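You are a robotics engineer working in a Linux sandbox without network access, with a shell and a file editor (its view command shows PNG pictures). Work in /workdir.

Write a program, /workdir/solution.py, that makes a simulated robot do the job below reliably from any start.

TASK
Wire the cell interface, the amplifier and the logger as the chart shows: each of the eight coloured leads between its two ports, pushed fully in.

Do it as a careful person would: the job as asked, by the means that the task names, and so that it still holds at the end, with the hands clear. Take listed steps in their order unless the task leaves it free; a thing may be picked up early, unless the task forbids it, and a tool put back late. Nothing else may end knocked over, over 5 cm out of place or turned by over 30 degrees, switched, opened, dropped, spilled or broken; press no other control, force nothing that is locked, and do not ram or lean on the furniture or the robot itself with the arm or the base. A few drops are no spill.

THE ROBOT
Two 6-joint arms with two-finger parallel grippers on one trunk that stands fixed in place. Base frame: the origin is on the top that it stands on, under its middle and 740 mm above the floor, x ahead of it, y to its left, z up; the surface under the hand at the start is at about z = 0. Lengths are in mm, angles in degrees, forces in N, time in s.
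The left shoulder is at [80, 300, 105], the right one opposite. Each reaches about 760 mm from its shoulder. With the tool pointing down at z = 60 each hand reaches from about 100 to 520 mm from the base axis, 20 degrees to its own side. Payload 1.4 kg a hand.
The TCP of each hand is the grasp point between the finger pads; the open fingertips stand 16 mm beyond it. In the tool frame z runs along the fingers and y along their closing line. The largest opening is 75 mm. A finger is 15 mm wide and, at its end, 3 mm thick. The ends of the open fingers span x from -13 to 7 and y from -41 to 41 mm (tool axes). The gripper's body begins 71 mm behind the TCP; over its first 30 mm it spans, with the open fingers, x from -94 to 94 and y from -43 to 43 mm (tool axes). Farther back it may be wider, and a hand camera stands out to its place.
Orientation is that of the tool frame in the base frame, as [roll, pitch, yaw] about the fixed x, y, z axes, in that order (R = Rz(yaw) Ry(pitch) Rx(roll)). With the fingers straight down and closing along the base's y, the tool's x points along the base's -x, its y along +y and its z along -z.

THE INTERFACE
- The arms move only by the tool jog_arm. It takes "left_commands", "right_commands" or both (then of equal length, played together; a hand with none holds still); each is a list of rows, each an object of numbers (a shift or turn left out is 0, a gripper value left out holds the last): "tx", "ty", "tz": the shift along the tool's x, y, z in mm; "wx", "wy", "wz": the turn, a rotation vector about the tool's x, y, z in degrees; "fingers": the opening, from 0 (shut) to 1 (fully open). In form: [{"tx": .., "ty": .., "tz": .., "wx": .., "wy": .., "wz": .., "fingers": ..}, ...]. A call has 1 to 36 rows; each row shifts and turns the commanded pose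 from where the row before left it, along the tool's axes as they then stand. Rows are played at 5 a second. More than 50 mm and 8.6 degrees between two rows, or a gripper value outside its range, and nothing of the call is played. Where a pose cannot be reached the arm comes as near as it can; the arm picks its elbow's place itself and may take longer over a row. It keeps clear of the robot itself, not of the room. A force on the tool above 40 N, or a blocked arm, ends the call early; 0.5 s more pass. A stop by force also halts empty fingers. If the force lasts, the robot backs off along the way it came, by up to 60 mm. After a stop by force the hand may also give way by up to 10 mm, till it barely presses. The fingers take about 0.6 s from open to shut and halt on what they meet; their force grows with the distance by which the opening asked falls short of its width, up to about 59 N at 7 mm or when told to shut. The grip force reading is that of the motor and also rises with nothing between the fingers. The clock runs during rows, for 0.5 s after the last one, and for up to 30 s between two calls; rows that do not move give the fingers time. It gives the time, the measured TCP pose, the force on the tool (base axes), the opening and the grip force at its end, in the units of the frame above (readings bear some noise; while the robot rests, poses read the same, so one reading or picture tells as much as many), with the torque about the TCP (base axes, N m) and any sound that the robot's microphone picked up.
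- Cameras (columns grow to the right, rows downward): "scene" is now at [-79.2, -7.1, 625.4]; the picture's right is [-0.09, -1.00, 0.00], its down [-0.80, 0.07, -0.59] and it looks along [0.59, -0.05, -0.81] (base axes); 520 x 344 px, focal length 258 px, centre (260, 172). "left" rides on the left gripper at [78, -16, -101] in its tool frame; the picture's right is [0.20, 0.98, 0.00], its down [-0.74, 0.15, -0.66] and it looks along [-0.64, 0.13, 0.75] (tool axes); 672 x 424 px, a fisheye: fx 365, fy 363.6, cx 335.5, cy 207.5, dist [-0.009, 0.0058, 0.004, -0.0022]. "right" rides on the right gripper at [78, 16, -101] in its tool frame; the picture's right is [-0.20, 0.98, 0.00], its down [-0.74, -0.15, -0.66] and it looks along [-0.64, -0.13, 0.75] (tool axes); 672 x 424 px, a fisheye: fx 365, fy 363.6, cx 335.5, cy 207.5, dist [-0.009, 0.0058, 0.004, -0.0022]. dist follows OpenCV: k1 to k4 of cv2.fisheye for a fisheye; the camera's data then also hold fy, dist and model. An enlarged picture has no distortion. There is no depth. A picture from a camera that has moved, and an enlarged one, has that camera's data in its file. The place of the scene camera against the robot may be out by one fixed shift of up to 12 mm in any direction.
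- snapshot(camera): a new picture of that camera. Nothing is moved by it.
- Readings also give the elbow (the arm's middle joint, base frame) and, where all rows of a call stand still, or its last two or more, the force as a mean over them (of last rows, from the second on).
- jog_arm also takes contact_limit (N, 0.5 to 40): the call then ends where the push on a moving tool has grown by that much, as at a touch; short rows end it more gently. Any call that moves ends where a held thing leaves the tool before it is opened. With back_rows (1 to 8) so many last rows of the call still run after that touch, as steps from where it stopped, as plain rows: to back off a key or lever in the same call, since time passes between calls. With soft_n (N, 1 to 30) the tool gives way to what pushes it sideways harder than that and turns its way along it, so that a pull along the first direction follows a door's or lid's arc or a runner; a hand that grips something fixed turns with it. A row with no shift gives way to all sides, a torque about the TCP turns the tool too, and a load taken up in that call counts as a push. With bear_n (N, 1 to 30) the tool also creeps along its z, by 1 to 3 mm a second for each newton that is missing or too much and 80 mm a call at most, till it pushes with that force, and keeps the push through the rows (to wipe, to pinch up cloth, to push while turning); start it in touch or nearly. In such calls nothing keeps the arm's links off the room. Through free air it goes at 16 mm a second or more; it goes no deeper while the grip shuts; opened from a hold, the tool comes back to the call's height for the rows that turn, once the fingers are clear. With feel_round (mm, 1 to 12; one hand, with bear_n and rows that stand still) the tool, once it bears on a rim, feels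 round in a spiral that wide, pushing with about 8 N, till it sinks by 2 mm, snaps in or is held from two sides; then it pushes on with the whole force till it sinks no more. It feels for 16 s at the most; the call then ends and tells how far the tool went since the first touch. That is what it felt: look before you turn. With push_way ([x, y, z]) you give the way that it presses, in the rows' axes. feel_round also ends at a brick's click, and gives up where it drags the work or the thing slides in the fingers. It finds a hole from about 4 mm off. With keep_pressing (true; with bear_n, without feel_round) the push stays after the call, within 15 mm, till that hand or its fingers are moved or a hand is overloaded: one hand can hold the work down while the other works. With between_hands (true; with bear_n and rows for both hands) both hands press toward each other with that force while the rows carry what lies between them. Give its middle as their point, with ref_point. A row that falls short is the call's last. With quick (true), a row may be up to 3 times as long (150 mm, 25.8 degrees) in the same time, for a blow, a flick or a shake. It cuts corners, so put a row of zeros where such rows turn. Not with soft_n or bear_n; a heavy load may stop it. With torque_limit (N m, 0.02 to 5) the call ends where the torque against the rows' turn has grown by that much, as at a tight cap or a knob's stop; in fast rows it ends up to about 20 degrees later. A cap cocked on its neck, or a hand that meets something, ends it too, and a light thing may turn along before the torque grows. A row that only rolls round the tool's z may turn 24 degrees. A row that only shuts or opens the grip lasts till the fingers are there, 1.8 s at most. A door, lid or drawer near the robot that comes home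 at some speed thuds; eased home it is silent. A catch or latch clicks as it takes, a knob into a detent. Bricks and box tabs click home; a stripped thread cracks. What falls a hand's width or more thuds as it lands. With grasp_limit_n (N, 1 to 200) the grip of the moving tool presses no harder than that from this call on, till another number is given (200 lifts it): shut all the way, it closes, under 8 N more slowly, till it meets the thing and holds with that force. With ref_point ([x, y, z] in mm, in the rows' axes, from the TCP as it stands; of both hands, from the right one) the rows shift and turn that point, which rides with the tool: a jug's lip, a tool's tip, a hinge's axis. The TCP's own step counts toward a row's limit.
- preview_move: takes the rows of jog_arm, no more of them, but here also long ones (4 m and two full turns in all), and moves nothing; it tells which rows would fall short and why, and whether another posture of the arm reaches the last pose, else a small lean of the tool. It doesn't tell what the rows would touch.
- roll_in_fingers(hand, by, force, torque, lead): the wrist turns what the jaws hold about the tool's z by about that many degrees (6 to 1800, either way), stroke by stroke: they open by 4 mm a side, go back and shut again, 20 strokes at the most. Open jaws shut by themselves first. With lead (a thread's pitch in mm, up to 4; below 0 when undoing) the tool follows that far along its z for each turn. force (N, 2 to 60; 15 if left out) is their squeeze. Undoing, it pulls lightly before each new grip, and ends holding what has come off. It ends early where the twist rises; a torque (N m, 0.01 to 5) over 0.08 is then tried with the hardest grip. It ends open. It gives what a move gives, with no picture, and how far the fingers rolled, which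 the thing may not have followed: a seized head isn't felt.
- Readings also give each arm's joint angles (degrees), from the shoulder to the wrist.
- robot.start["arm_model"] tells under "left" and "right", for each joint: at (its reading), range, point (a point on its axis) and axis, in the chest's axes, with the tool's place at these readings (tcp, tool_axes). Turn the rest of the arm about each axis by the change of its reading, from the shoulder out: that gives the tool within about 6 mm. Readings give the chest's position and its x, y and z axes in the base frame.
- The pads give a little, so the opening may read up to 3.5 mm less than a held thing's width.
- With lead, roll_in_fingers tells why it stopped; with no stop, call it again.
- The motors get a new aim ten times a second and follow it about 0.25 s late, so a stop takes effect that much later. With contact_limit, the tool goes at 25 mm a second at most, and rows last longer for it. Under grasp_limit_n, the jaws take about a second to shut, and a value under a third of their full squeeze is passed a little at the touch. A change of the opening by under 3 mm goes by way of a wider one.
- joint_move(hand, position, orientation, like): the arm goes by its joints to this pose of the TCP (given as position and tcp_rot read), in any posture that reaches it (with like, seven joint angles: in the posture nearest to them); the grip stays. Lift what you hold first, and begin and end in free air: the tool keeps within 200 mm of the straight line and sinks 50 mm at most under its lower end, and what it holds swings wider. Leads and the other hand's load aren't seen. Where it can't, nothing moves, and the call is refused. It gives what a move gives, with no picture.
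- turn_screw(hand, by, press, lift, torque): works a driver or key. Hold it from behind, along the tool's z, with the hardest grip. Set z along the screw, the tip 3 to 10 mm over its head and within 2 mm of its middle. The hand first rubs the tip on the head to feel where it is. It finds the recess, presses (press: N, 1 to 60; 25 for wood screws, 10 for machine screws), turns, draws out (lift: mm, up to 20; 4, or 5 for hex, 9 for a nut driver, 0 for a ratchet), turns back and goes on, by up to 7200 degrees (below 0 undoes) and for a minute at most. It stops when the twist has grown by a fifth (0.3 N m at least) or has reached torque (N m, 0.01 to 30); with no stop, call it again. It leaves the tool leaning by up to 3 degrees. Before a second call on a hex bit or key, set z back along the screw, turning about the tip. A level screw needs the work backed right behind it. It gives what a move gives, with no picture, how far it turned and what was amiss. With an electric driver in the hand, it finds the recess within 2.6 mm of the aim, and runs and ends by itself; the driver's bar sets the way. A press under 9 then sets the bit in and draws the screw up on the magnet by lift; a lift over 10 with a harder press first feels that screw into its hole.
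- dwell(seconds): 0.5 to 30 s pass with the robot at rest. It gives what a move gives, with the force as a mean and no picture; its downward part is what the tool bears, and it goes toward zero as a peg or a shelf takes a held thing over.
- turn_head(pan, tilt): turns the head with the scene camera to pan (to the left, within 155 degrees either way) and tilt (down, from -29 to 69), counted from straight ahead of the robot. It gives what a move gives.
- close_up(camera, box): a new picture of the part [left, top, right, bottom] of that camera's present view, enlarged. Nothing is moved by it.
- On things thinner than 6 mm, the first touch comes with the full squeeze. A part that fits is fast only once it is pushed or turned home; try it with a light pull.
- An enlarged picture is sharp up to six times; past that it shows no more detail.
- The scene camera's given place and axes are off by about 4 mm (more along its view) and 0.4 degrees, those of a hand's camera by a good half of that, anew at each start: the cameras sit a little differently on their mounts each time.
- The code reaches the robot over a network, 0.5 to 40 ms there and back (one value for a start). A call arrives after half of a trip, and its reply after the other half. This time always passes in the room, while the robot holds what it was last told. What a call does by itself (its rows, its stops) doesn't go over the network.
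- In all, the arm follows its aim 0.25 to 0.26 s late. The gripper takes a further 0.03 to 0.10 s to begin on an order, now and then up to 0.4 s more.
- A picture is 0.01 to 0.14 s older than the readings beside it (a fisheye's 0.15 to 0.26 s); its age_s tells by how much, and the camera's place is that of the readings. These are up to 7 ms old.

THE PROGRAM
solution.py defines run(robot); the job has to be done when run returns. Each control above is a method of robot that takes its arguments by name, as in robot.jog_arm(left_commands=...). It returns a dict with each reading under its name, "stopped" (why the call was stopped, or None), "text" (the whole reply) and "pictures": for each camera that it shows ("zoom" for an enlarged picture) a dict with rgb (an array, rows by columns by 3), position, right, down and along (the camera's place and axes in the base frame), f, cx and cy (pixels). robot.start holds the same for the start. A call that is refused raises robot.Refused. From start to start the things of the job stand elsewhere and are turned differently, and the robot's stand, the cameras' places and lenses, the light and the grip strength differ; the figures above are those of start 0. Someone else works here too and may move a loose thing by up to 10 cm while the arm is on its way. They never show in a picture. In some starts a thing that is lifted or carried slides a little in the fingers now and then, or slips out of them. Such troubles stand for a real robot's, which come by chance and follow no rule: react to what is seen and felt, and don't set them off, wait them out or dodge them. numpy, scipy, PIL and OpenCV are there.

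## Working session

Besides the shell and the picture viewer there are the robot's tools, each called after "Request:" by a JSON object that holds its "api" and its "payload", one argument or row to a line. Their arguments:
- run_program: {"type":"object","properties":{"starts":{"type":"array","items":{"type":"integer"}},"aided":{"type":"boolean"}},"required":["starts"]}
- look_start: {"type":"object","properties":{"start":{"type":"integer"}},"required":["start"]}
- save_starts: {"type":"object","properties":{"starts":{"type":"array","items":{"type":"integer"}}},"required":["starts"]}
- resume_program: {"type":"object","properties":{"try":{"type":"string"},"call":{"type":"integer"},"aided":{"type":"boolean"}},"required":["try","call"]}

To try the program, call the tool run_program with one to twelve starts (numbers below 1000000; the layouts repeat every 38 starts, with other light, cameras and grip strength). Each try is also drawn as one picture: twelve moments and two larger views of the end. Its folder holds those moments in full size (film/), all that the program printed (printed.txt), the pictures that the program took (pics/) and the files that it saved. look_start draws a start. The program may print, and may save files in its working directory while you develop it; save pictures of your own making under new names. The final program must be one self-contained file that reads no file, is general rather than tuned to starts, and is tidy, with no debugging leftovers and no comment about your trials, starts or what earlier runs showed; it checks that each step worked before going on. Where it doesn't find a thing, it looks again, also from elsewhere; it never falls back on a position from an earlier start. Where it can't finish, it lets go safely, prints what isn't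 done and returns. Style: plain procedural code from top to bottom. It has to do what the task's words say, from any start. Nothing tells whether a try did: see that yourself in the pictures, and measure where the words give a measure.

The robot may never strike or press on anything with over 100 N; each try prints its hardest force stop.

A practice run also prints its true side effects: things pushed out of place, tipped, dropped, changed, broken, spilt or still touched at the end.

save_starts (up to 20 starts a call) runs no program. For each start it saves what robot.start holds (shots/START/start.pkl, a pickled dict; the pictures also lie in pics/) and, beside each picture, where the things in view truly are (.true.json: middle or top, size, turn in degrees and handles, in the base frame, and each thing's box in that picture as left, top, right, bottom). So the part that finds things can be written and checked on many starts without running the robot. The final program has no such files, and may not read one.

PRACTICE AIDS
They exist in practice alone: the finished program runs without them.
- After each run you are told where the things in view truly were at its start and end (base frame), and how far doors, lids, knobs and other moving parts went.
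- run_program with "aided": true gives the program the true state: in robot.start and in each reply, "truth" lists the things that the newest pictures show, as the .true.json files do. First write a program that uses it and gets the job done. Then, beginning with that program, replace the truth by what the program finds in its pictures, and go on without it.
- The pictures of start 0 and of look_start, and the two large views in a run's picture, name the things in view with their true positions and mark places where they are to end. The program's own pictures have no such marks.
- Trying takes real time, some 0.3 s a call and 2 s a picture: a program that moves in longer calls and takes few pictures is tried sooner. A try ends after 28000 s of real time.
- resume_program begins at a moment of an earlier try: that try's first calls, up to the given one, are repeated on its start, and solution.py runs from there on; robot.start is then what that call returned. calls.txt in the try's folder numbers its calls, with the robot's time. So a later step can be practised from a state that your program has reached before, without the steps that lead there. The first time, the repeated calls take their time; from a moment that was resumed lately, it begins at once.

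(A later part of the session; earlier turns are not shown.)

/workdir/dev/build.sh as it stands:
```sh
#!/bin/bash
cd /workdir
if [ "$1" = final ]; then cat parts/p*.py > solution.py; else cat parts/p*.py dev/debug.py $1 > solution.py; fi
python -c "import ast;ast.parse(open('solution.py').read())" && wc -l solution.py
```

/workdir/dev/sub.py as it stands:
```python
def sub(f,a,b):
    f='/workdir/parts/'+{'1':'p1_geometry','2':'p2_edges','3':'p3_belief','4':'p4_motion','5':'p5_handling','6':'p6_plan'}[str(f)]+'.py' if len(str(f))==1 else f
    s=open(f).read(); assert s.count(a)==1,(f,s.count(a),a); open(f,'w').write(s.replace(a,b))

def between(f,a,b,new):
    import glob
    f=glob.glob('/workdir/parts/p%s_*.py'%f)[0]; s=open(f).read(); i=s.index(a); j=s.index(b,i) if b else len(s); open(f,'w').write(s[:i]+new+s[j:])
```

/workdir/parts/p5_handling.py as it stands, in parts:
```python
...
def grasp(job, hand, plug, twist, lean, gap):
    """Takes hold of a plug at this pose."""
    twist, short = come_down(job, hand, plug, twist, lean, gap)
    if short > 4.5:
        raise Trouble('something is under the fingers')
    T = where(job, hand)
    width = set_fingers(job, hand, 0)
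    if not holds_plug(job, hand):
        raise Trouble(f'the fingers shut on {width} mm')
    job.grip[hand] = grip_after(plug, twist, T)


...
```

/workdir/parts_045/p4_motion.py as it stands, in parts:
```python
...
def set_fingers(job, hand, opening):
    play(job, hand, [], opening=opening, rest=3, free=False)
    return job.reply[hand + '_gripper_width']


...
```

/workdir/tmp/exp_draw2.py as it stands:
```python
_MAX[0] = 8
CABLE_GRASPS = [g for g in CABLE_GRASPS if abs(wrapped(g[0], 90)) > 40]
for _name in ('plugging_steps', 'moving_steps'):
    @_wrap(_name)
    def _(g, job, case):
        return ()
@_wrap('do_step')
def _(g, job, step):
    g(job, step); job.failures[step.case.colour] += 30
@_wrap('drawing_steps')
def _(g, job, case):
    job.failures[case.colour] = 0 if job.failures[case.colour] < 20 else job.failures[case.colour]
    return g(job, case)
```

View /workdir/tmp/a.jpg

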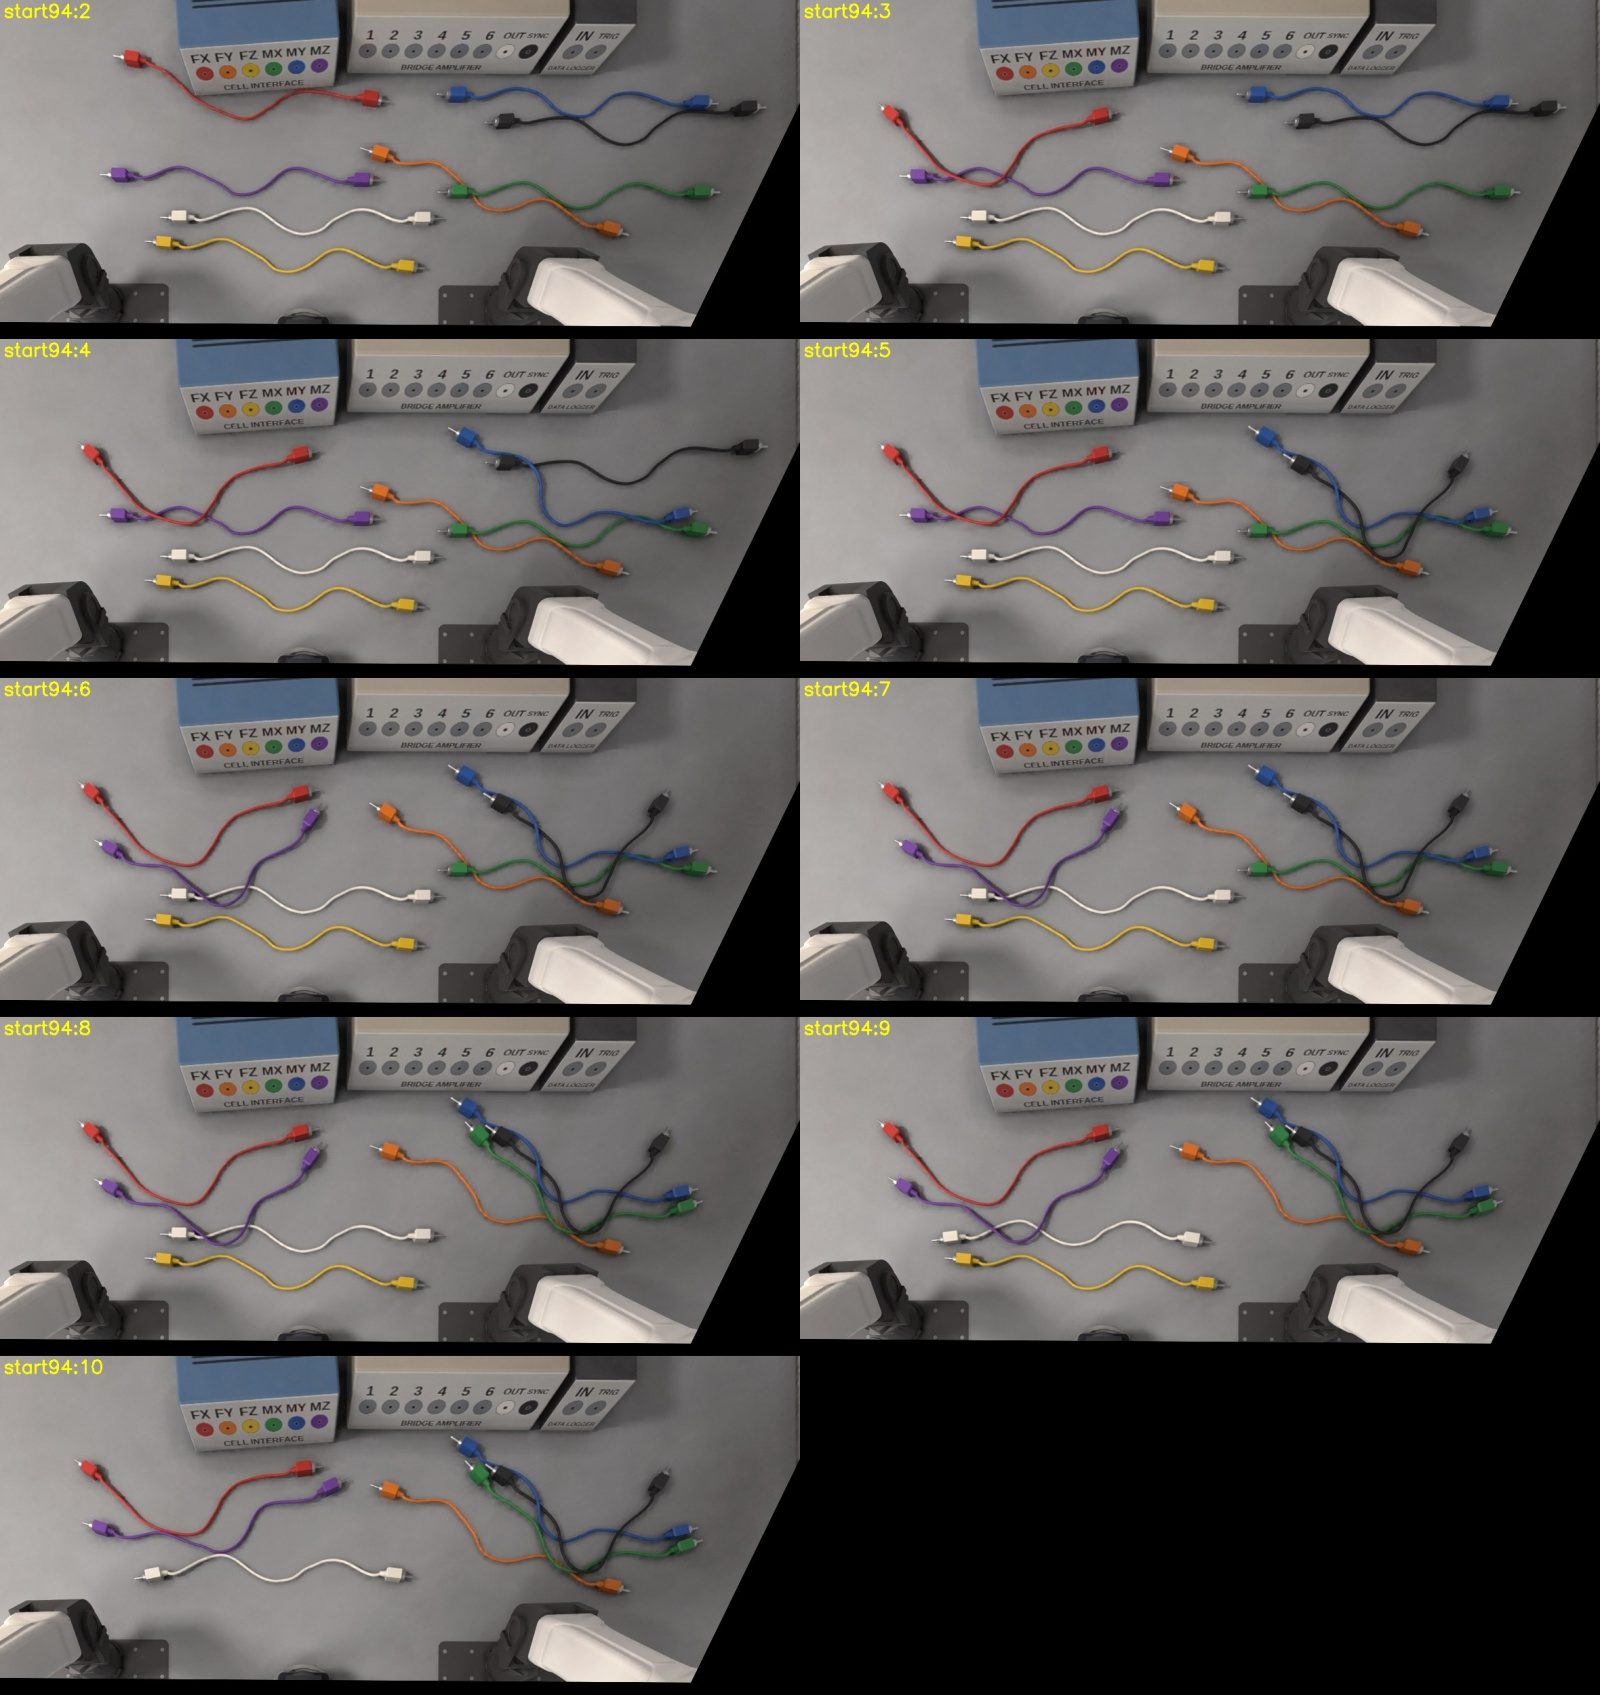

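```bash
cd /workdir && python - <<'E'
import sys; sys.path.insert(0,'dev')
from sub import *
sub(5,'''    width = set_fingers(job, hand, 0)
    if not 0.25 < width < 15:
''','''    width = set_fingers(job, hand, 1.8)   # a full squeeze can force the cable off the pads
    if width > 15:
''')
E
dev/build.sh tmp/exp_draw2.py
```

```text
1951 solution.py
```

Request:
{"api": "run_program", "payload": {
  "starts": [75,94,71,41]
}}

```text
start 75: the program ran to its end; ended at 321 s after 219 calls; force stops 0; side effects: none; picture: runs/050_start75/film.png
truly, at the start (base frame, mm): yellow lead middle [161.0, 68.0, 5.0]; yellow plug middle [217.0, 239.0, 7.0], turned -115.0 degrees; yellow plug middle [107.0, -104.0, 7.0], turned -129.0 degrees; purple lead middle [176.0, 141.0, 3.0]; purple plug middle [171.0, 323.0, 7.0], turned -67.0 degrees; purple plug middle [187.0, -40.0, 7.0], turned -115.0 degrees; white lead middle [290.0, 161.0, 3.0]; white plug middle [293.0, 344.0, 7.0], turned -70.0 degrees; white plug middle [286.0, -21.0, 7.0], turned -106.0 degrees; red lead middle [357.0, 178.0, 3.0]; red plug middle [374.0, 360.0, 7.0], turned -79.0 degrees; red plug middle [338.0, -3.0, 7.0], turned -115.0 degrees; green lead middle [232.0, -408.0, 3.0]; green plug middle [247.0, -225.0, 7.0], turned -74.0 degrees; green plug middle [216.0, -589.0, 7.0], turned -110.0 degrees; black lead middle [342.0, -196.0, 4.0]
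truly, at the end (base frame, mm): yellow lead middle [153.0, 74.0, 4.0]; yellow plug middle [219.0, 239.0, 7.0], turned -91.0 degrees; yellow plug middle [153.0, -104.0, 7.0], turned 158.0 degrees; purple lead middle [203.0, 177.0, 3.0]; purple plug middle [160.0, 351.0, 7.0], turned -61.0 degrees; purple plug middle [179.0, 8.0, 7.0], turned -119.0 degrees; white lead middle [288.0, 162.0, 3.0]; white plug middle [297.0, 342.0, 7.0], turned -61.0 degrees; white plug middle [240.0, -15.0, 7.0], turned -112.0 degrees; red lead middle [346.0, 179.0, 3.0]; red plug middle [374.0, 359.0, 7.0], turned -69.0 degrees; red plug middle [353.0, -2.0, 7.0], turned 72.0 degrees; green lead middle [218.0, -403.0, 3.0]; green plug middle [247.0, -226.0, 7.0], turned -66.0 degrees; green plug middle [241.0, -579.0, 7.0], turned -78.0 degrees; black lead middle [282.0, -171.0, 4.0]
blue lead: the right arm was stopped: stopped in row 1 (right hand): the held thing left the tool; the commanded pose is now the measured one
red lead: the left arm was stopped: stopped in row 2 (left hand): the held thing left the tool; the commanded pose is now the measured one
orange lead: the right arm was stopped: stopped in row 2 (right hand): the held thing left the tool; the commanded pose is now the measured one
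white lead: the left arm was stopped: stopped in row 2 (left hand): the held thing left the tool; the commanded pose is now the measured one
green lead: the right arm was stopped: stopped in row 2 (right hand): the held thing left the tool; the commanded pose is now the measured one
yellow lead: the left arm was stopped: stopped in row 2 (left hand): the held thing left the tool; the commanded pose is now the measured one
stopped: enough
not done, or not seen to be fully in: red, orange, yellow, green, blue, purple, white, black

start 94: the program ran to its end; ended at 326 s after 217 calls; force stops 0; side effects: none; picture: runs/050_start94/film.png
truly, at the start (base frame, mm): yellow lead middle [137.0, 27.0, 3.0]; yellow plug middle [153.0, 209.0, 7.0], turned -81.0 degrees; yellow plug middle [120.0, -154.0, 7.0], turned -117.0 degrees; purple lead middle [251.0, 93.0, 3.0]; purple plug middle [253.0, 276.0, 7.0], turned -77.0 degrees; purple plug middle [248.0, -89.0, 7.0], turned -112.0 degrees; white lead middle [192.0, 4.0, 3.0]; white plug middle [191.0, 187.0, 7.0], turned -69.0 degrees; white plug middle [191.0, -178.0, 7.0], turned -105.0 degrees; red lead middle [374.0, 84.0, 3.0]; red plug middle [426.0, 259.0, 7.0], turned -62.0 degrees; red plug middle [368.0, -102.0, 7.0], turned -141.0 degrees; green lead middle [233.0, -405.0, 3.0]; green plug middle [231.0, -222.0, 7.0], turned -68.0 degrees; green plug middle [232.0, -587.0, 7.0], turned -105.0 degrees; black lead middle [336.0, -474.0, 3.0]
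truly, at the end (base frame, mm): yellow lead middle [205.0, 77.0, 4.0]; yellow plug middle [134.0, 239.0, 7.0], turned -104.0 degrees; yellow plug middle [172.0, -74.0, 7.0], turned -133.0 degrees; purple lead middle [232.0, 141.0, 6.0]; purple plug middle [259.0, 309.0, 7.0], turned -154.0 degrees; purple plug middle [303.0, -14.0, 7.0], turned 33.0 degrees; white lead middle [202.0, 49.0, 3.0]; white plug middle [185.0, 229.0, 7.0], turned 148.0 degrees; white plug middle [185.0, -130.0, 7.0], turned -121.0 degrees; red lead middle [284.0, 170.0, 3.0]; red plug middle [343.0, 318.0, 7.0], turned -80.0 degrees; red plug middle [341.0, 5.0, 7.0], turned -103.0 degrees; green lead middle [249.0, -412.0, 3.0]; green plug middle [229.0, -229.0, 7.0], turned -82.0 degrees; green plug middle [213.0, -584.0, 7.0], turned -93.0 degrees; black lead middle [324.0, -472.0, 3.0]
black lead: the right arm was stopped: stopped in row 2 (right hand): the held thing left the tool; the commanded pose is now the measured one
orange lead: there is no room for the hand
green lead: the right arm was stopped: stopped in row 2 (right hand): the held thing left the tool; the commanded pose is now the measured one
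stopped: enough
not done, or not seen to be fully in: red, orange, yellow, green, blue, purple, white, black

start 71: the program ran to its end; ended at 324 s after 225 calls; force stops 1, the hardest at 40 N; side effects: none; picture: runs/050_start71/film.png
truly, at the start (base frame, mm): yellow lead middle [102.0, 42.0, 3.0]; yellow plug middle [127.0, 223.0, 7.0], turned -84.0 degrees; yellow plug middle [76.0, -138.0, 7.0], turned -119.0 degrees; purple lead middle [255.0, 90.0, 3.0]; purple plug middle [239.0, 272.0, 7.0], turned -71.0 degrees; purple plug middle [270.0, -91.0, 7.0], turned -106.0 degrees; white lead middle [309.0, 121.0, 3.0]; white plug middle [309.0, 304.0, 7.0], turned -69.0 degrees; white plug middle [307.0, -61.0, 7.0], turned -106.0 degrees; red lead middle [406.0, 122.0, 3.0]; red plug middle [444.0, 300.0, 7.0], turned -84.0 degrees; red plug middle [370.0, -57.0, 7.0], turned -123.0 degrees; green lead middle [181.0, -337.0, 3.0]; green plug middle [216.0, -158.0, 7.0], turned -80.0 degrees; green plug middle [145.0, -516.0, 7.0], turned -117.0 degrees; black lead middle [363.0, -493.0, 3.0]
truly, at the end (base frame, mm): yellow lead middle [110.0, 57.0, 3.0]; yellow plug middle [86.0, 229.0, 7.0], turned 135.0 degrees; yellow plug middle [76.0, -121.0, 7.0], turned -117.0 degrees; purple lead middle [179.0, 16.0, 3.0]; purple plug middle [246.0, 151.0, 7.0], turned -110.0 degrees; purple plug middle [275.0, -92.0, 7.0], turned -65.0 degrees; white lead middle [308.0, 126.0, 3.0]; white plug middle [327.0, 310.0, 7.0], turned 39.0 degrees; white plug middle [307.0, -57.0, 7.0], turned -129.0 degrees; red lead middle [343.0, 139.0, 3.0]; red plug middle [387.0, 307.0, 7.0], turned -91.0 degrees; red plug middle [371.0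, -32.0, 7.0], turned -101.0 degrees; green lead middle [195.0, -213.0, 3.0]; green plug middle [175.0, -33.0, 11.0], turned 74.0 degrees; green plug middle [175.0, -395.0, 7.0], turned -162.0 degrees; black lead middle [289.0, -420.0, 6.0]
orange lead: the right arm was stopped: stopped in row 2 (right hand): the held thing left the tool; the commanded pose is now the measured one
white lead: the left arm was stopped: stopped in row 1 (left hand): the force on the tool passed its limit at 40 N (the readings are from after the stop); the commanded pose is now the measured one
yellow lead: the right arm was stopped: stopped in row 3 (right hand): the held thing left the tool; the commanded pose is now the measured one
stopped: enough
not done, or not seen to be fully in: red, orange, yellow, green, blue, purple, white, black

start 41: the program ran to its end; ended at 351 s after 235 calls; force stops 0; side effects: none; picture: runs/050_start41/film.png
truly, at the start (base frame, mm): yellow lead middle [190.0, 288.0, 3.0]; yellow plug middle [178.0, 471.0, 7.0], turned -72.0 degrees; yellow plug middle [200.0, 106.0, 7.0], turned -108.0 degrees; purple lead middle [261.0, 320.0, 3.0]; purple plug middle [268.0, 503.0, 7.0], turned -78.0 degrees; purple plug middle [252.0, 138.0, 7.0], turned -114.0 degrees; white lead middle [305.0, 310.0, 3.0]; white plug middle [304.0, 493.0, 7.0], turned -69.0 degrees; white plug middle [304.0, 128.0, 7.0], turned -106.0 degrees; red lead middle [373.0, 288.0, 3.0]; red plug middle [403.0, 470.0, 7.0], turned -25.0 degrees; red plug middle [383.0, 105.0, 7.0], turned -124.0 degrees; green lead middle [123.0, -84.0, 3.0]; green plug middle [64.0, 89.0, 7.0], turned -50.0 degrees; green plug middle [181.0, -257.0, 7.0],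 turned -87.0 degrees; black lead middle [214.0, -172.0, 3.0]
truly, at the end (base frame, mm): yellow lead middle [202.0, 278.0, 3.0]; yellow plug middle [178.0, 459.0, 7.0], turned -69.0 degrees; yellow plug middle [179.0, 102.0, 7.0], turned -142.0 degrees; purple lead middle [273.0, 361.0, 3.0]; purple plug middle [262.0, 540.0, 7.0], turned 129.0 degrees; purple plug middle [248.0, 181.0, 7.0], turned -136.0 degrees; white lead middle [350.0, 375.0, 3.0]; white plug middle [441.0, 534.0, 7.0], turned 21.0 degrees; white plug middle [294.0, 201.0, 7.0], turned -108.0 degrees; red lead middle [307.0, 410.0, 6.0]; red plug middle [357.0, 576.0, 7.0], turned -120.0 degrees; red plug middle [343.0, 236.0, 7.0], turned -92.0 degrees; green lead middle [146.0, -21.0, 4.0]; green plug middle [32.0, 105.0, 7.0], turned 144.0 degrees; green plug middle [177.0, -186.0, 7.0], turned -101.0 degrees; black lead middle [169.0, -78.0, 5.0]
yellow lead: the left arm was stopped: stopped in row 2 (left hand): the held thing left the tool; the commanded pose is now the measured one
stopped: enough
not done, or not seen to be fully in: red, orange, yellow, green, blue, purple, white, black
```

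```bash
cd /workdir && ls runs/049_start94/film | xargs; ls runs/049_start94/pics | tail -30 | xargs; sed -n '197,212p' runs/049_start94/calls.txt; grep -B6 -A3 "passed its limit" runs/050_start71/log.txt | cut -c1-160 | head -20
```

```text
00_0s.png 01_14s.png 02_48s.png 03_75s.png 04_109s.png 05_131s.png 06_162s.png 07_196s.png 08_232s.png 09_265s.png 10_318s.png 11_338s.png
218_zoom.json 218_zoom.png 219_zoom.json 219_zoom.png 220_zoom.json 220_zoom.png 221_zoom.json 221_zoom.png 222_zoom.json 222_zoom.png 224_zoom.json 224_zoom.png 241_scene.json 241_scene.png 242_zoom.json 242_zoom.png 243_zoom.json 243_zoom.png 244_zoom.json 244_zoom.png 245_zoom.json 245_zoom.png 246_zoom.json 246_zoom.png 247_zoom.json 247_zoom.png 248_zoom.json 248_zoom.png 249_zoom.json 249_zoom.png
197 301.5 s close_up
198 311.4 s jog_arm
199 311.5 s close_up
200 313.6 s jog_arm
201 314.9 s jog_arm
202 315.7 s joint_move
203 316.9 s dwell
204 318.3 s jog_arm
205 319.8 s jog_arm
206 321.6 s jog_arm
207 324.3 s jog_arm
208 325.9 s jog_arm
209 327.2 s jog_arm
210 328.8 s jog_arm
211 335.4 s jog_arm
212 336.2 s joint_move
[122 t190] >>> orange lead: the right arm was stopped: stopped in row 2 (right hand): the held thing left the tool; the commanded pose is now the measured one
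[135 t198] == step 6 seated 0 plugs pur(233,267,96|2.09) pur(264,-86,-84|2.06) whi(302,-56,-87|1.83) whi(305,299,81|1.77) gre(209,-162,78|2.12) gre(140,-512,-10
[135 t198]    -> s6 purple [233. 239.] 89 right grasp -50 42 cost 4389 DRAW to [219.8 109.8] 89  cpu 4.5
[144 t220]   lay down, width 3.6
[159 t233] == step 7 seated 0 plugs whi(302,-56,-87|1.85) whi(304,299,84|1.79) gre(209,-162,78|2.12) gre(140,-512,-102|2.10) yel(70,-133,-96|2.16) yel(120,218,8
[159 t233]    -> s7 white [301. 276.] 74 left grasp -50 42 cost 4520 DRAW to [236.4 163.7] 74  cpu 5.2
[167 t252] STOP stopped in row 1 (left hand): the force on the tool passed its limit at 40 N (the readings are from after the 
[167 t253] >>> white lead: the left arm was stopped: stopped in row 1 (left hand): the force on the tool passed its limit at 40 N (the readings are from after t
[180 t260] == step 8 seated 0 plugs gre(209,-162,78|2.13) gre(139,-511,-102|2.09) yel(70,-133,-96|2.16) yel(120,219,84|2.14)
[180 t260]    -> s8 green [ 200. -194.] 82 right grasp 50 22 cost 4784 DRAW to [186.2 -64.6] 82  cpu 3.3
[187 t277] STOP stopped in row 4 (right hand): the force on the tool changed by as much as was asked; the commanded pose now l
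```

View /workdir/runs/049_start94/film.png

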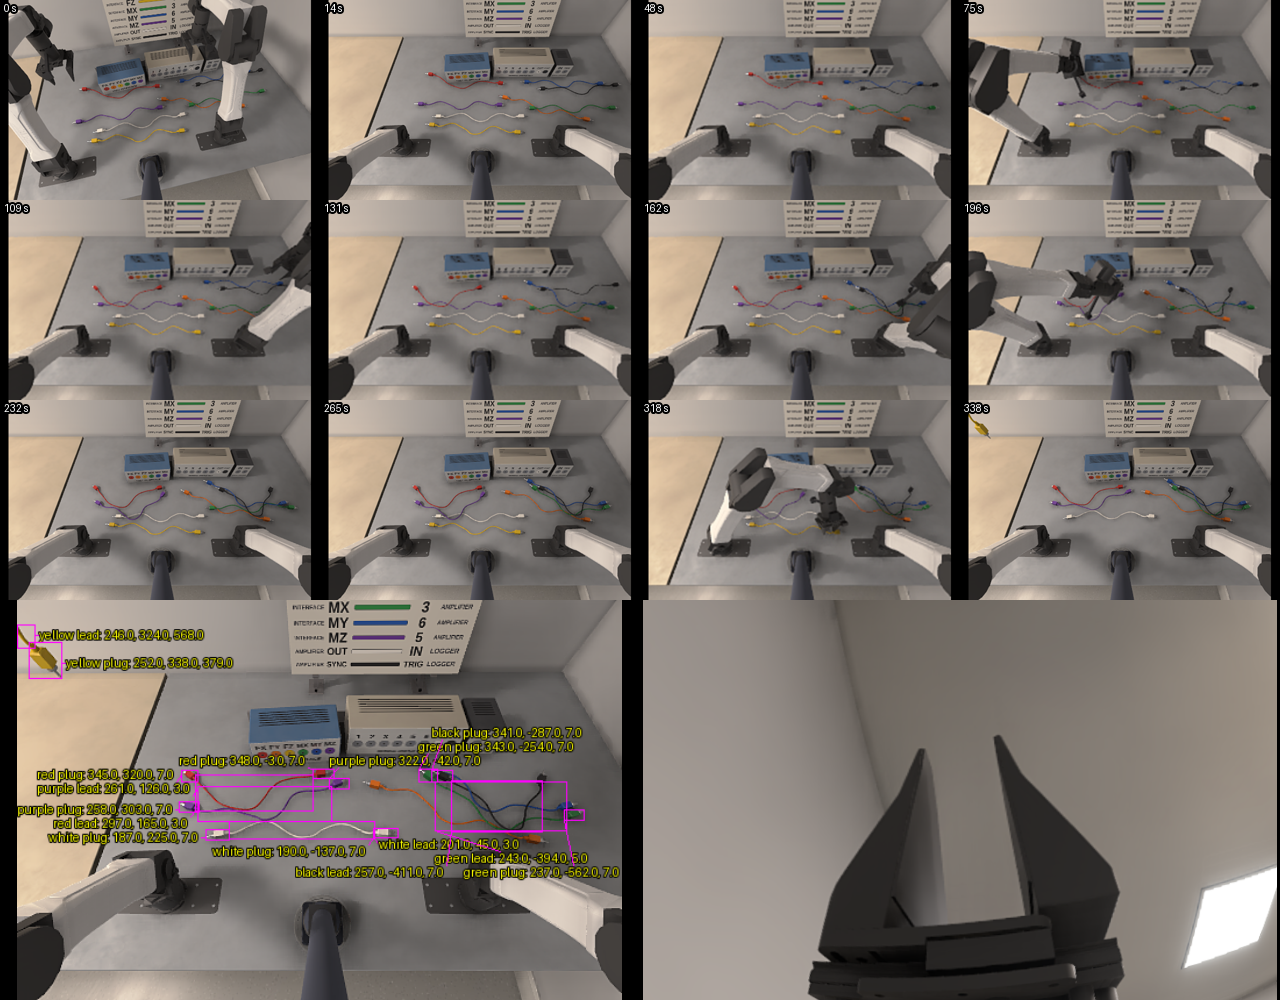

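```bash
cd /workdir && ls && wc -l parts/*.py && cat parts/p5_handling.py
```

```text
data
dev
parts
parts_017
parts_022
parts_036
parts_041
parts_045
parts_pre033
pics
runs
shots
solution.py
start0
tmp
  176 parts/p1_geometry.py
  182 parts/p2_edges.py
  425 parts/p3_belief.py
  200 parts/p4_motion.py
  329 parts/p5_handling.py
  468 parts/p6_plan.py
 1780 total


# ---------------------------------------------------------------- handling a plug

def dip_of(plug):
    """How far a plug's pin points downward."""
    return -np.degrees(np.arcsin(plug[2, 0]))


def grasp_pose(plug, twist, lean, gap=3.2):
    """The tool on a plug, turned against it by twist, with the fingertips gap above the plug's underside."""
    heading = heading_of(plug) + twist
    T = tool_pose(plug[:3, 3], heading, lean - np.clip(dip_of(plug) * np.cos(np.radians(twist)), -3, 25))
    corner = turn(z=heading) @ [0.2 * (lean - LEAN) - 1, 0, gap - HALF]
    return shifted(T, corner - T[:3, :3] @ [7, 0, 16])


def grip_after(plug, twist, T):
    """The pose of a plug in the tool's frame, once the fingers at T have shut on it and squared it."""
    return inverse(T) @ pose(turn(z=heading_of(plug) + wrapped(twist, 90)) @ turn(y=dip_of(plug)), plug[:3, 3])


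def opening_for(twist):
    return 25 + 0.3 * abs(wrapped(twist, 90))


def hover(T):
    """The tool straight above T, high enough to pass over the leads that hang from the ports."""
    return shifted(T, [0, 0, max(0, 84 - T[2, 3])])


def at_depth(port, depth, rise=0.0):
    """The pose of a plug whose tip is so deep in the port with this pose."""
    return port @ pose(place=[depth - TIP, 0, rise])


USUAL_GRIP = inverse(grasp_pose(np.eye(4), 0, LEAN))


def holds_plug(job, hand):
    return 11.3 < job.reply[hand + '_gripper_width'] < 14.6


def check_hold(job, hand):
    if not holds_plug(job, hand):
        raise Trouble('the plug slipped out')


def can_grasp(job, blocks, hand, plug, twist, lean, margin=4.0):
    T = grasp_pose(plug, twist, lean)
    return fits(job, blocks, hand, [T, hover(T)], hand_balls(hand, opening_for(twist), None), margin)


def look_down(job, hand, point, heading, distance, opening, half=90):
    """Takes a picture of a point with the hand's camera, steeply from above and behind."""
    ahead = np.array([78, 0, -101]) + distance * np.array([-0.36, 0, 0.93])
    blocks, balls = obstacles(job), hand_balls(hand, opening, None)
    for swing, farther, lean in points_of([0, 15, -15, 35, -35, 70, -70], [0, 25], [18, 30, 42, 5]):
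        T = tool_pose(point + [0, 0, farther], heading + swing, lean) @ pose(place=-ahead)
        if fits(job, blocks, hand, [T], balls, 8):
            travel(job, hand, [T], opening)
            return hand_view(job, hand, apply(inverse(where(job, hand)), point), half)
    raise Trouble('the hand cannot get there to look')


def come_down(job, hand, plug, twist, lean, gap):
    """Sets the open fingers round a plug at this pose, twisted more or less if room is short.

    Returns the twist, and by how much the fingers have stopped too high.
    """
    blocks = obstacles(job)
    twists = [twist + off for off in (0, 7, -7, 14, -14, 24, -24) if not off or abs(wrapped(twist + off, 90)) < 30]
    twist = next((twist for twist in twists if can_grasp(job, blocks, hand, plug, twist, lean, 1.5)), None)
    if twist is None:
        raise Trouble('there is no room for the hand')
    T = grasp_pose(plug, twist, lean, gap)
    travel(job, hand, [hover(T)], opening_for(twist))
    move(job, hand, [shifted(T, [0, 0, 22])], 16, rest=0)
    move_exactly(job, hand, shifted(T, [0, 0, 13]))
    if move(job, hand, [T], 5, free=False, contact_limit=18)[2, 3] > T[2, 3] + 2.2 and gap > 0:
        move(job, hand, [T], 5, free=False, contact_limit=18)
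    return twist, where(job, hand)[2, 3] - T[2, 3]


def grasp(job, hand, plug, twist, lean, gap):
    """Takes hold of a plug at this pose."""
    twist, short = come_down(job, hand, plug, twist, lean, gap)
    if short > 4.5:
        raise Trouble('something is under the fingers')
    T = where(job, hand)
    width = set_fingers(job, hand, 0)
    if not holds_plug(job, hand):
        raise Trouble(f'the fingers shut on {width} mm')
    job.grip[hand] = grip_after(plug, twist, T)


def pick_plug(job, hand, plug, twist, lean):
    picture = look_down(job, hand, plug.pose[:3, 3], heading_of(plug.pose) + twist, 170, opening_for(twist))
    gap = job.chance.uniform(2, 5.5) if job.failures[plug.colour] else 3.2
    grasp(job, hand, sight_lying_plug(job, picture, plug), twist, lean, gap)


def pick_cable(job, hand, cable, twist, lean):
    """Pinches a cable at this pose or a little before it, with the fingertips on the table, and lifts it."""
    picture = look_down(job, hand, cable.pose[:3, 3], heading_of(cable.pose) + twist, 200, opening_for(twist), 130)
    lead = map_leads(job, picture).leads[cable.colour]
    pieces = (cable_at(lead, cable.pose @ pose(place=[-back, 0, 0])) for back in range(0, 40, 6))
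    seen = next((piece for piece in pieces if piece is not None), None)
    if seen is None:
        raise Trouble('the cable is not where it was')
    come_down(job, hand, seen, twist, lean, -5)
    width = set_fingers(job, hand, 1.8)   # a full squeeze can force the cable off the pads
    if width > 15:
        raise Trouble(f'the fingers shut on {width} mm')
    job.grip[hand] = inverse(where(job, hand)) @ cable.pose
    move(job, hand, [hover(where(job, hand))], 14, rest=0)


def arc_over(pivot, start, end, radius):
    """Points from above start to above end, at a radius from the pivot."""
    points = np.linspace(start, end, int(np.linalg.norm((end - start)[:2]) / 80) + 2)
    heights = pivot[2] + np.sqrt(np.maximum(radius ** 2 - np.square(points - pivot)[:, :2].sum(1), 0))
    return np.c_[points[:, :2], np.maximum(heights, 90)]


def holding_pose(job, blocks, hand, point, heading):
    """A pose in which the hand holds the bend of its lead at a point, turned toward a heading; or None."""
    grip, outward = job.grip[hand], outward_of(hand, point)
    for farther, share, lean in points_of([0, 40, 80], [1, 0.5, 0], [LEAN, 55, 68, 81, 100]):
        T = tool_pose((0, 0, 0), outward + share * np.clip(heading - outward, -45, 45), lean)
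        T = shifted(T, point + farther * turn(z=outward)[:, 0] - apply(T @ grip, BEND))
        if workable(hand, joints_for(hand, T), 7) and fits(job, blocks, hand, [T], hand_balls(hand, 14, grip), 20):
            return T
    return None


def bring(job, hand, goal, pivot, landing=None):
    """Carries the held plug to above the pose goal, so high that its lead does not sweep the table.

    pivot: the lead's other end. With a landing, that end is lifted out from among the other leads too, and is
    laid down on top of them at that pose.
    """
    move(job, hand, [hover(where(job, hand))], 14, rest=0)
    check_hold(job, hand)
    grip, blocks = job.grip[hand], obstacles(job)
    ends = where(job, hand), hover(goal @ inverse(grip))
    here, there = (apply(T @ grip, BEND) for T in ends)
    first, last = (bearing([T[1, 1], -T[0, 1]]) for T in ends)
    if landing is None:
        points = arc_over(pivot, here, there, SPAN - 30) if np.linalg.norm(there - here) > 60 else []
        headings = np.linspace(first, last, len(points))
    else:
        touch = apply(landing, [60, 0, -HALF])   # the plug tips over and is drawn back from where it touches down
        flight = np.r_[arc_over(pivot, here, pivot, SPAN + 10), arc_over(pivot, pivot, touch, 0) + [0, 0, SPAN + 50]]
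        points = np.r_[flight, arc_over(touch, touch, there, SPAN + 73)]
        away = bearing(there - touch)   # a lead that is bent much would swing the plug round
        headings = np.interp(range(len(points)), [0, len(flight) - 1], [first, np.clip(away, last - 35, last + 35)])
    poses = [holding_pose(job, blocks, hand, point, heading) for point, heading in zip(points, headings)]
    travel(job, hand, [T for T in poses if T is not None] + [ends[1]], anchor=pivot if landing is None else None)
    check_hold(job, hand)


def lay_down(job, hand, spot):
    """Lowers the held plug onto the table at the pose spot."""
    T = shifted(spot, [0, 0, 2.5]) @ inverse(job.grip[hand])
    move(job, hand, [shifted(T, [0, 0, 16])], 14, rest=0, free=False)
    move(job, hand, [T], 5, free=False, contact_limit=18)
    set_fingers(job, hand, 28)
    job.grip[hand] = None


def carry(job, hand, plugs, pace):
    """Takes the held plug along straight lines through these poses."""
    move(job, hand, [plug @ inverse(job.grip[hand]) for plug in plugs], pace)


def sight_both(job, hand, port, last, reach):
    """Looks at the held plug and its port, last seen at last: the port's pose, and the pin's tip in its frame."""
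    check_hold(job, hand)
    picture = hand_view(job, hand, USUAL_GRIP[:3, 3], 120)
    job.grip[hand] = sight_held_plug(job, picture, job.grip[hand])
    plug = picture['tool'] @ job.grip[hand]
    expected = pose(port_pose(job.belief, port)[:3, :3], last[:3, 3])
    try:
        seen = sight_port(job, picture, port, expected, reach, [plug])[0]
    except Trouble:
        seen = sight_port(job, picture, port, expected, 14, [plug], 0.6)[0]
    tip = apply(inverse(seen) @ plug, [TIP, 0, 0])
    job.engaged = tip[0] > -0.5
    return seen, tip


def press(job, hand, seen, depth, force, pace=6):
    """Takes the pin to a depth, with the soft joints wound up to give this force.

    A hard push slants downward, which keeps the box from sliding.
    """
    grip = job.grip[hand]
    q = joints_for(hand, reading_for(job.belief, hand, at_depth(seen, depth) @ inverse(grip)))
    push = seen[:3, :3] @ [force, 0, -0.8 * max(force - 3, 0)]
    torques = jacobian(hand, q, apply(grip, [TIP - 5, 0, 0])).T @ push
    play(job, hand, [forward(hand, q + np.degrees(torques / STIFFNESS))], pace, free=False)


def pull_out(job, hand, port, seen):
    """Draws the pin straight back; tells whether it came clear of the port."""
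    press(job, hand, seen, -10, -2, 4)
    return sight_both(job, hand, port, seen, 6)[1][0] < -2


def line_up(job, hand, port, seen):
    """Sets the pin right before the hole; returns the port's pose as seen from there."""
    for tolerance in (1.2, 1.6, 2.2, 3.5):
        move_exactly(job, hand, at_depth(seen, -4) @ inverse(job.grip[hand]))
        seen, tip = sight_both(job, hand, port, seen, 5)
        if np.hypot(*tip[1:]) < tolerance:
            return seen
    raise Trouble('the pin cannot be lined up')


def enter(job, hand, port):
    """Puts the pin of the held plug into the hole; returns the port's pose as seen from there."""
    seen, tip = sight_both(job, hand, port, port_pose(job.belief, port), 9)
    if not fits(job, obstacles(job), hand, [at_depth(seen, FULL_DEPTH) @ inverse(job.grip[hand])],
                hand_balls(hand, 14, None), -2.0):
        raise Trouble('the plug sits badly in the fingers')
    for attempt in range(5):
        if job.snapped or tip[0] > 2.5 and np.hypot(*tip[1:]) < 3 or attempt and not pull_out(job, hand, port, seen):
            return seen @ pose(place=[0, tip[1], tip[2]])
        if attempt == 4 or tip[0] > 9:
            raise Trouble('the pin does not find the hole')
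        seen = line_up(job, hand, port, seen)
        job.engaged = True
        if attempt % 2:
            way = (inverse(where(job, hand)) @ seen)[:3, 0]
            play(job, hand, [], rest=2, free=False, bear_n=8, feel_round=4, push_way=way.tolist())
            settle(job, hand, read_pose(job.reply, hand))
        else:
            press(job, hand, seen, 8, 3, 4)
        seen, tip = sight_both(job, hand, port, seen, 6)


def push_home(job, hand, port, seen):
    """Pushes the plug on, no harder than it takes, and eases off again; tells whether it went home."""
    for force in (7, 10, 13, 16, 19, 22):
        press(job, hand, seen, 11, force)
        if job.snapped or apply(inverse(seen) @ where(job, hand) @ job.grip[hand], [TIP, 0, 0])[0] > FULL_DEPTH + 6:
            break
    if job.snapped:
        press(job, hand, seen, FULL_DEPTH, force)
    press(job, hand, seen, FULL_DEPTH if job.snapped else 11, 0, 12)
    return job.snapped or sight_both(job, hand, port, seen, 6)[1][0] > HOME_DEPTH


def shake_off(job, hand, port):
    """Dips the pin and draws it back, so that a lead that has got onto it drops off."""
    near = at_depth(port_pose(job.belief, port), -18, 12)
    ways = [[near, near @ pose(turn(y=dip), [-back, 0, 25]), near @ pose(place=[-back, 0, 45]),
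             near @ pose(place=[0, 0, 45]), near] for dip, back in ((35, 40), (20, 25), (0, 10))]
    for way in ways:
        if fits(job, obstacles(job), hand, [T @ inverse(job.grip[hand]) for T in way], hand_balls(hand, 14, None), 0):
            return carry(job, hand, way, 12)


def back_away(job, hand, port):
    set_fingers(job, hand, 24)
    job.grip[hand] = None
    move(job, hand, [shifted(where(job, hand), port_pose(job.belief, port)[:3, :3] @ [-14, 0, 36])], 12, rest=0)


def inspect(job, hand, port):
    """Looks at a port from above: the pose of the plug in it, and how deep it sits; None and 0 if it is empty."""
    expected, best = port_pose(job.belief, port), (0.3, None, 0)
    for swing in (0, 25 * SIDE[hand], -25 * SIDE[hand]):
        picture = look_down(job, hand, seat_pose(job, port)[:3, 3], heading_of(expected) + swing, 200, 30)
        seen, information, share = sight_port(job, picture, port, expected, 12, [seat_pose(job, port)])
        if share > 0.7:
            job.lessons.append((picture, port, seen, information))
        poses = [at_depth(seen, FULL_DEPTH) @ pose(turn(x=roll)) for roll in steps(42, 7)]
        shifts = points_of(np.arange(-11, 2, 0.5), steps(0.5, 0.5), [0]) @ seen[:3, :3].T
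        score, T = fit_plug(job, picture, None, poses, shifts, (2, 0.3, 0.15, 4, 1.5, 1.5))
        depth = apply(inverse(seen) @ T, [TIP, 0, 0])[0]
        if score > 0.3 and depth > HOME_DEPTH:
            return T, depth
        best = max(best, (score, T, depth), key=lambda find: find[0])
    return best[1:]


def seat(job, hand, colour, port):
    """Plugs in the plug that is held before its port, and lets go of it.

    One whose pin may be in the port is never carried off, since it would drag the box along.
    """
    try:
        for _ in range(3):
            job.snapped = False
            seen = enter(job, hand, port)
            doubt_box(job, port[0])   # the push may shift it
            if push_home(job, hand, port, seen) or not pull_out(job, hand, port, seen):
                break
            shake_off(job, hand, port)
        else:
            raise Trouble('the plug does not go in')
    except Trouble as trouble:
        if not job.engaged:
            raise
        print(f'{colour} lead: {trouble}')
    job.seated[port], job.engaged = colour, False
    back_away(job, hand, port)


def make_sure(job, hand, port):
    """Looks whether a plug is fully in, and takes hold of it and pushes again if it is not."""
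    job.checked.discard(port)
    for _ in range(3):
        plug, depth = inspect(job, hand, port)
        if depth > HOME_DEPTH:
            return job.checked.add(port)
        colour = job.seated.pop(port)
        if plug is None:
            raise Trouble('the plug is not in its port')
        try:
            grasp(job, hand, plug, 0, LEAN, 3.2)
        finally:
            if job.grip[hand] is None:
                job.seated[port] = colour
        job.engaged = True
        seat(job, hand, colour, port)
    raise Trouble('the plug does not stay fully in')
```

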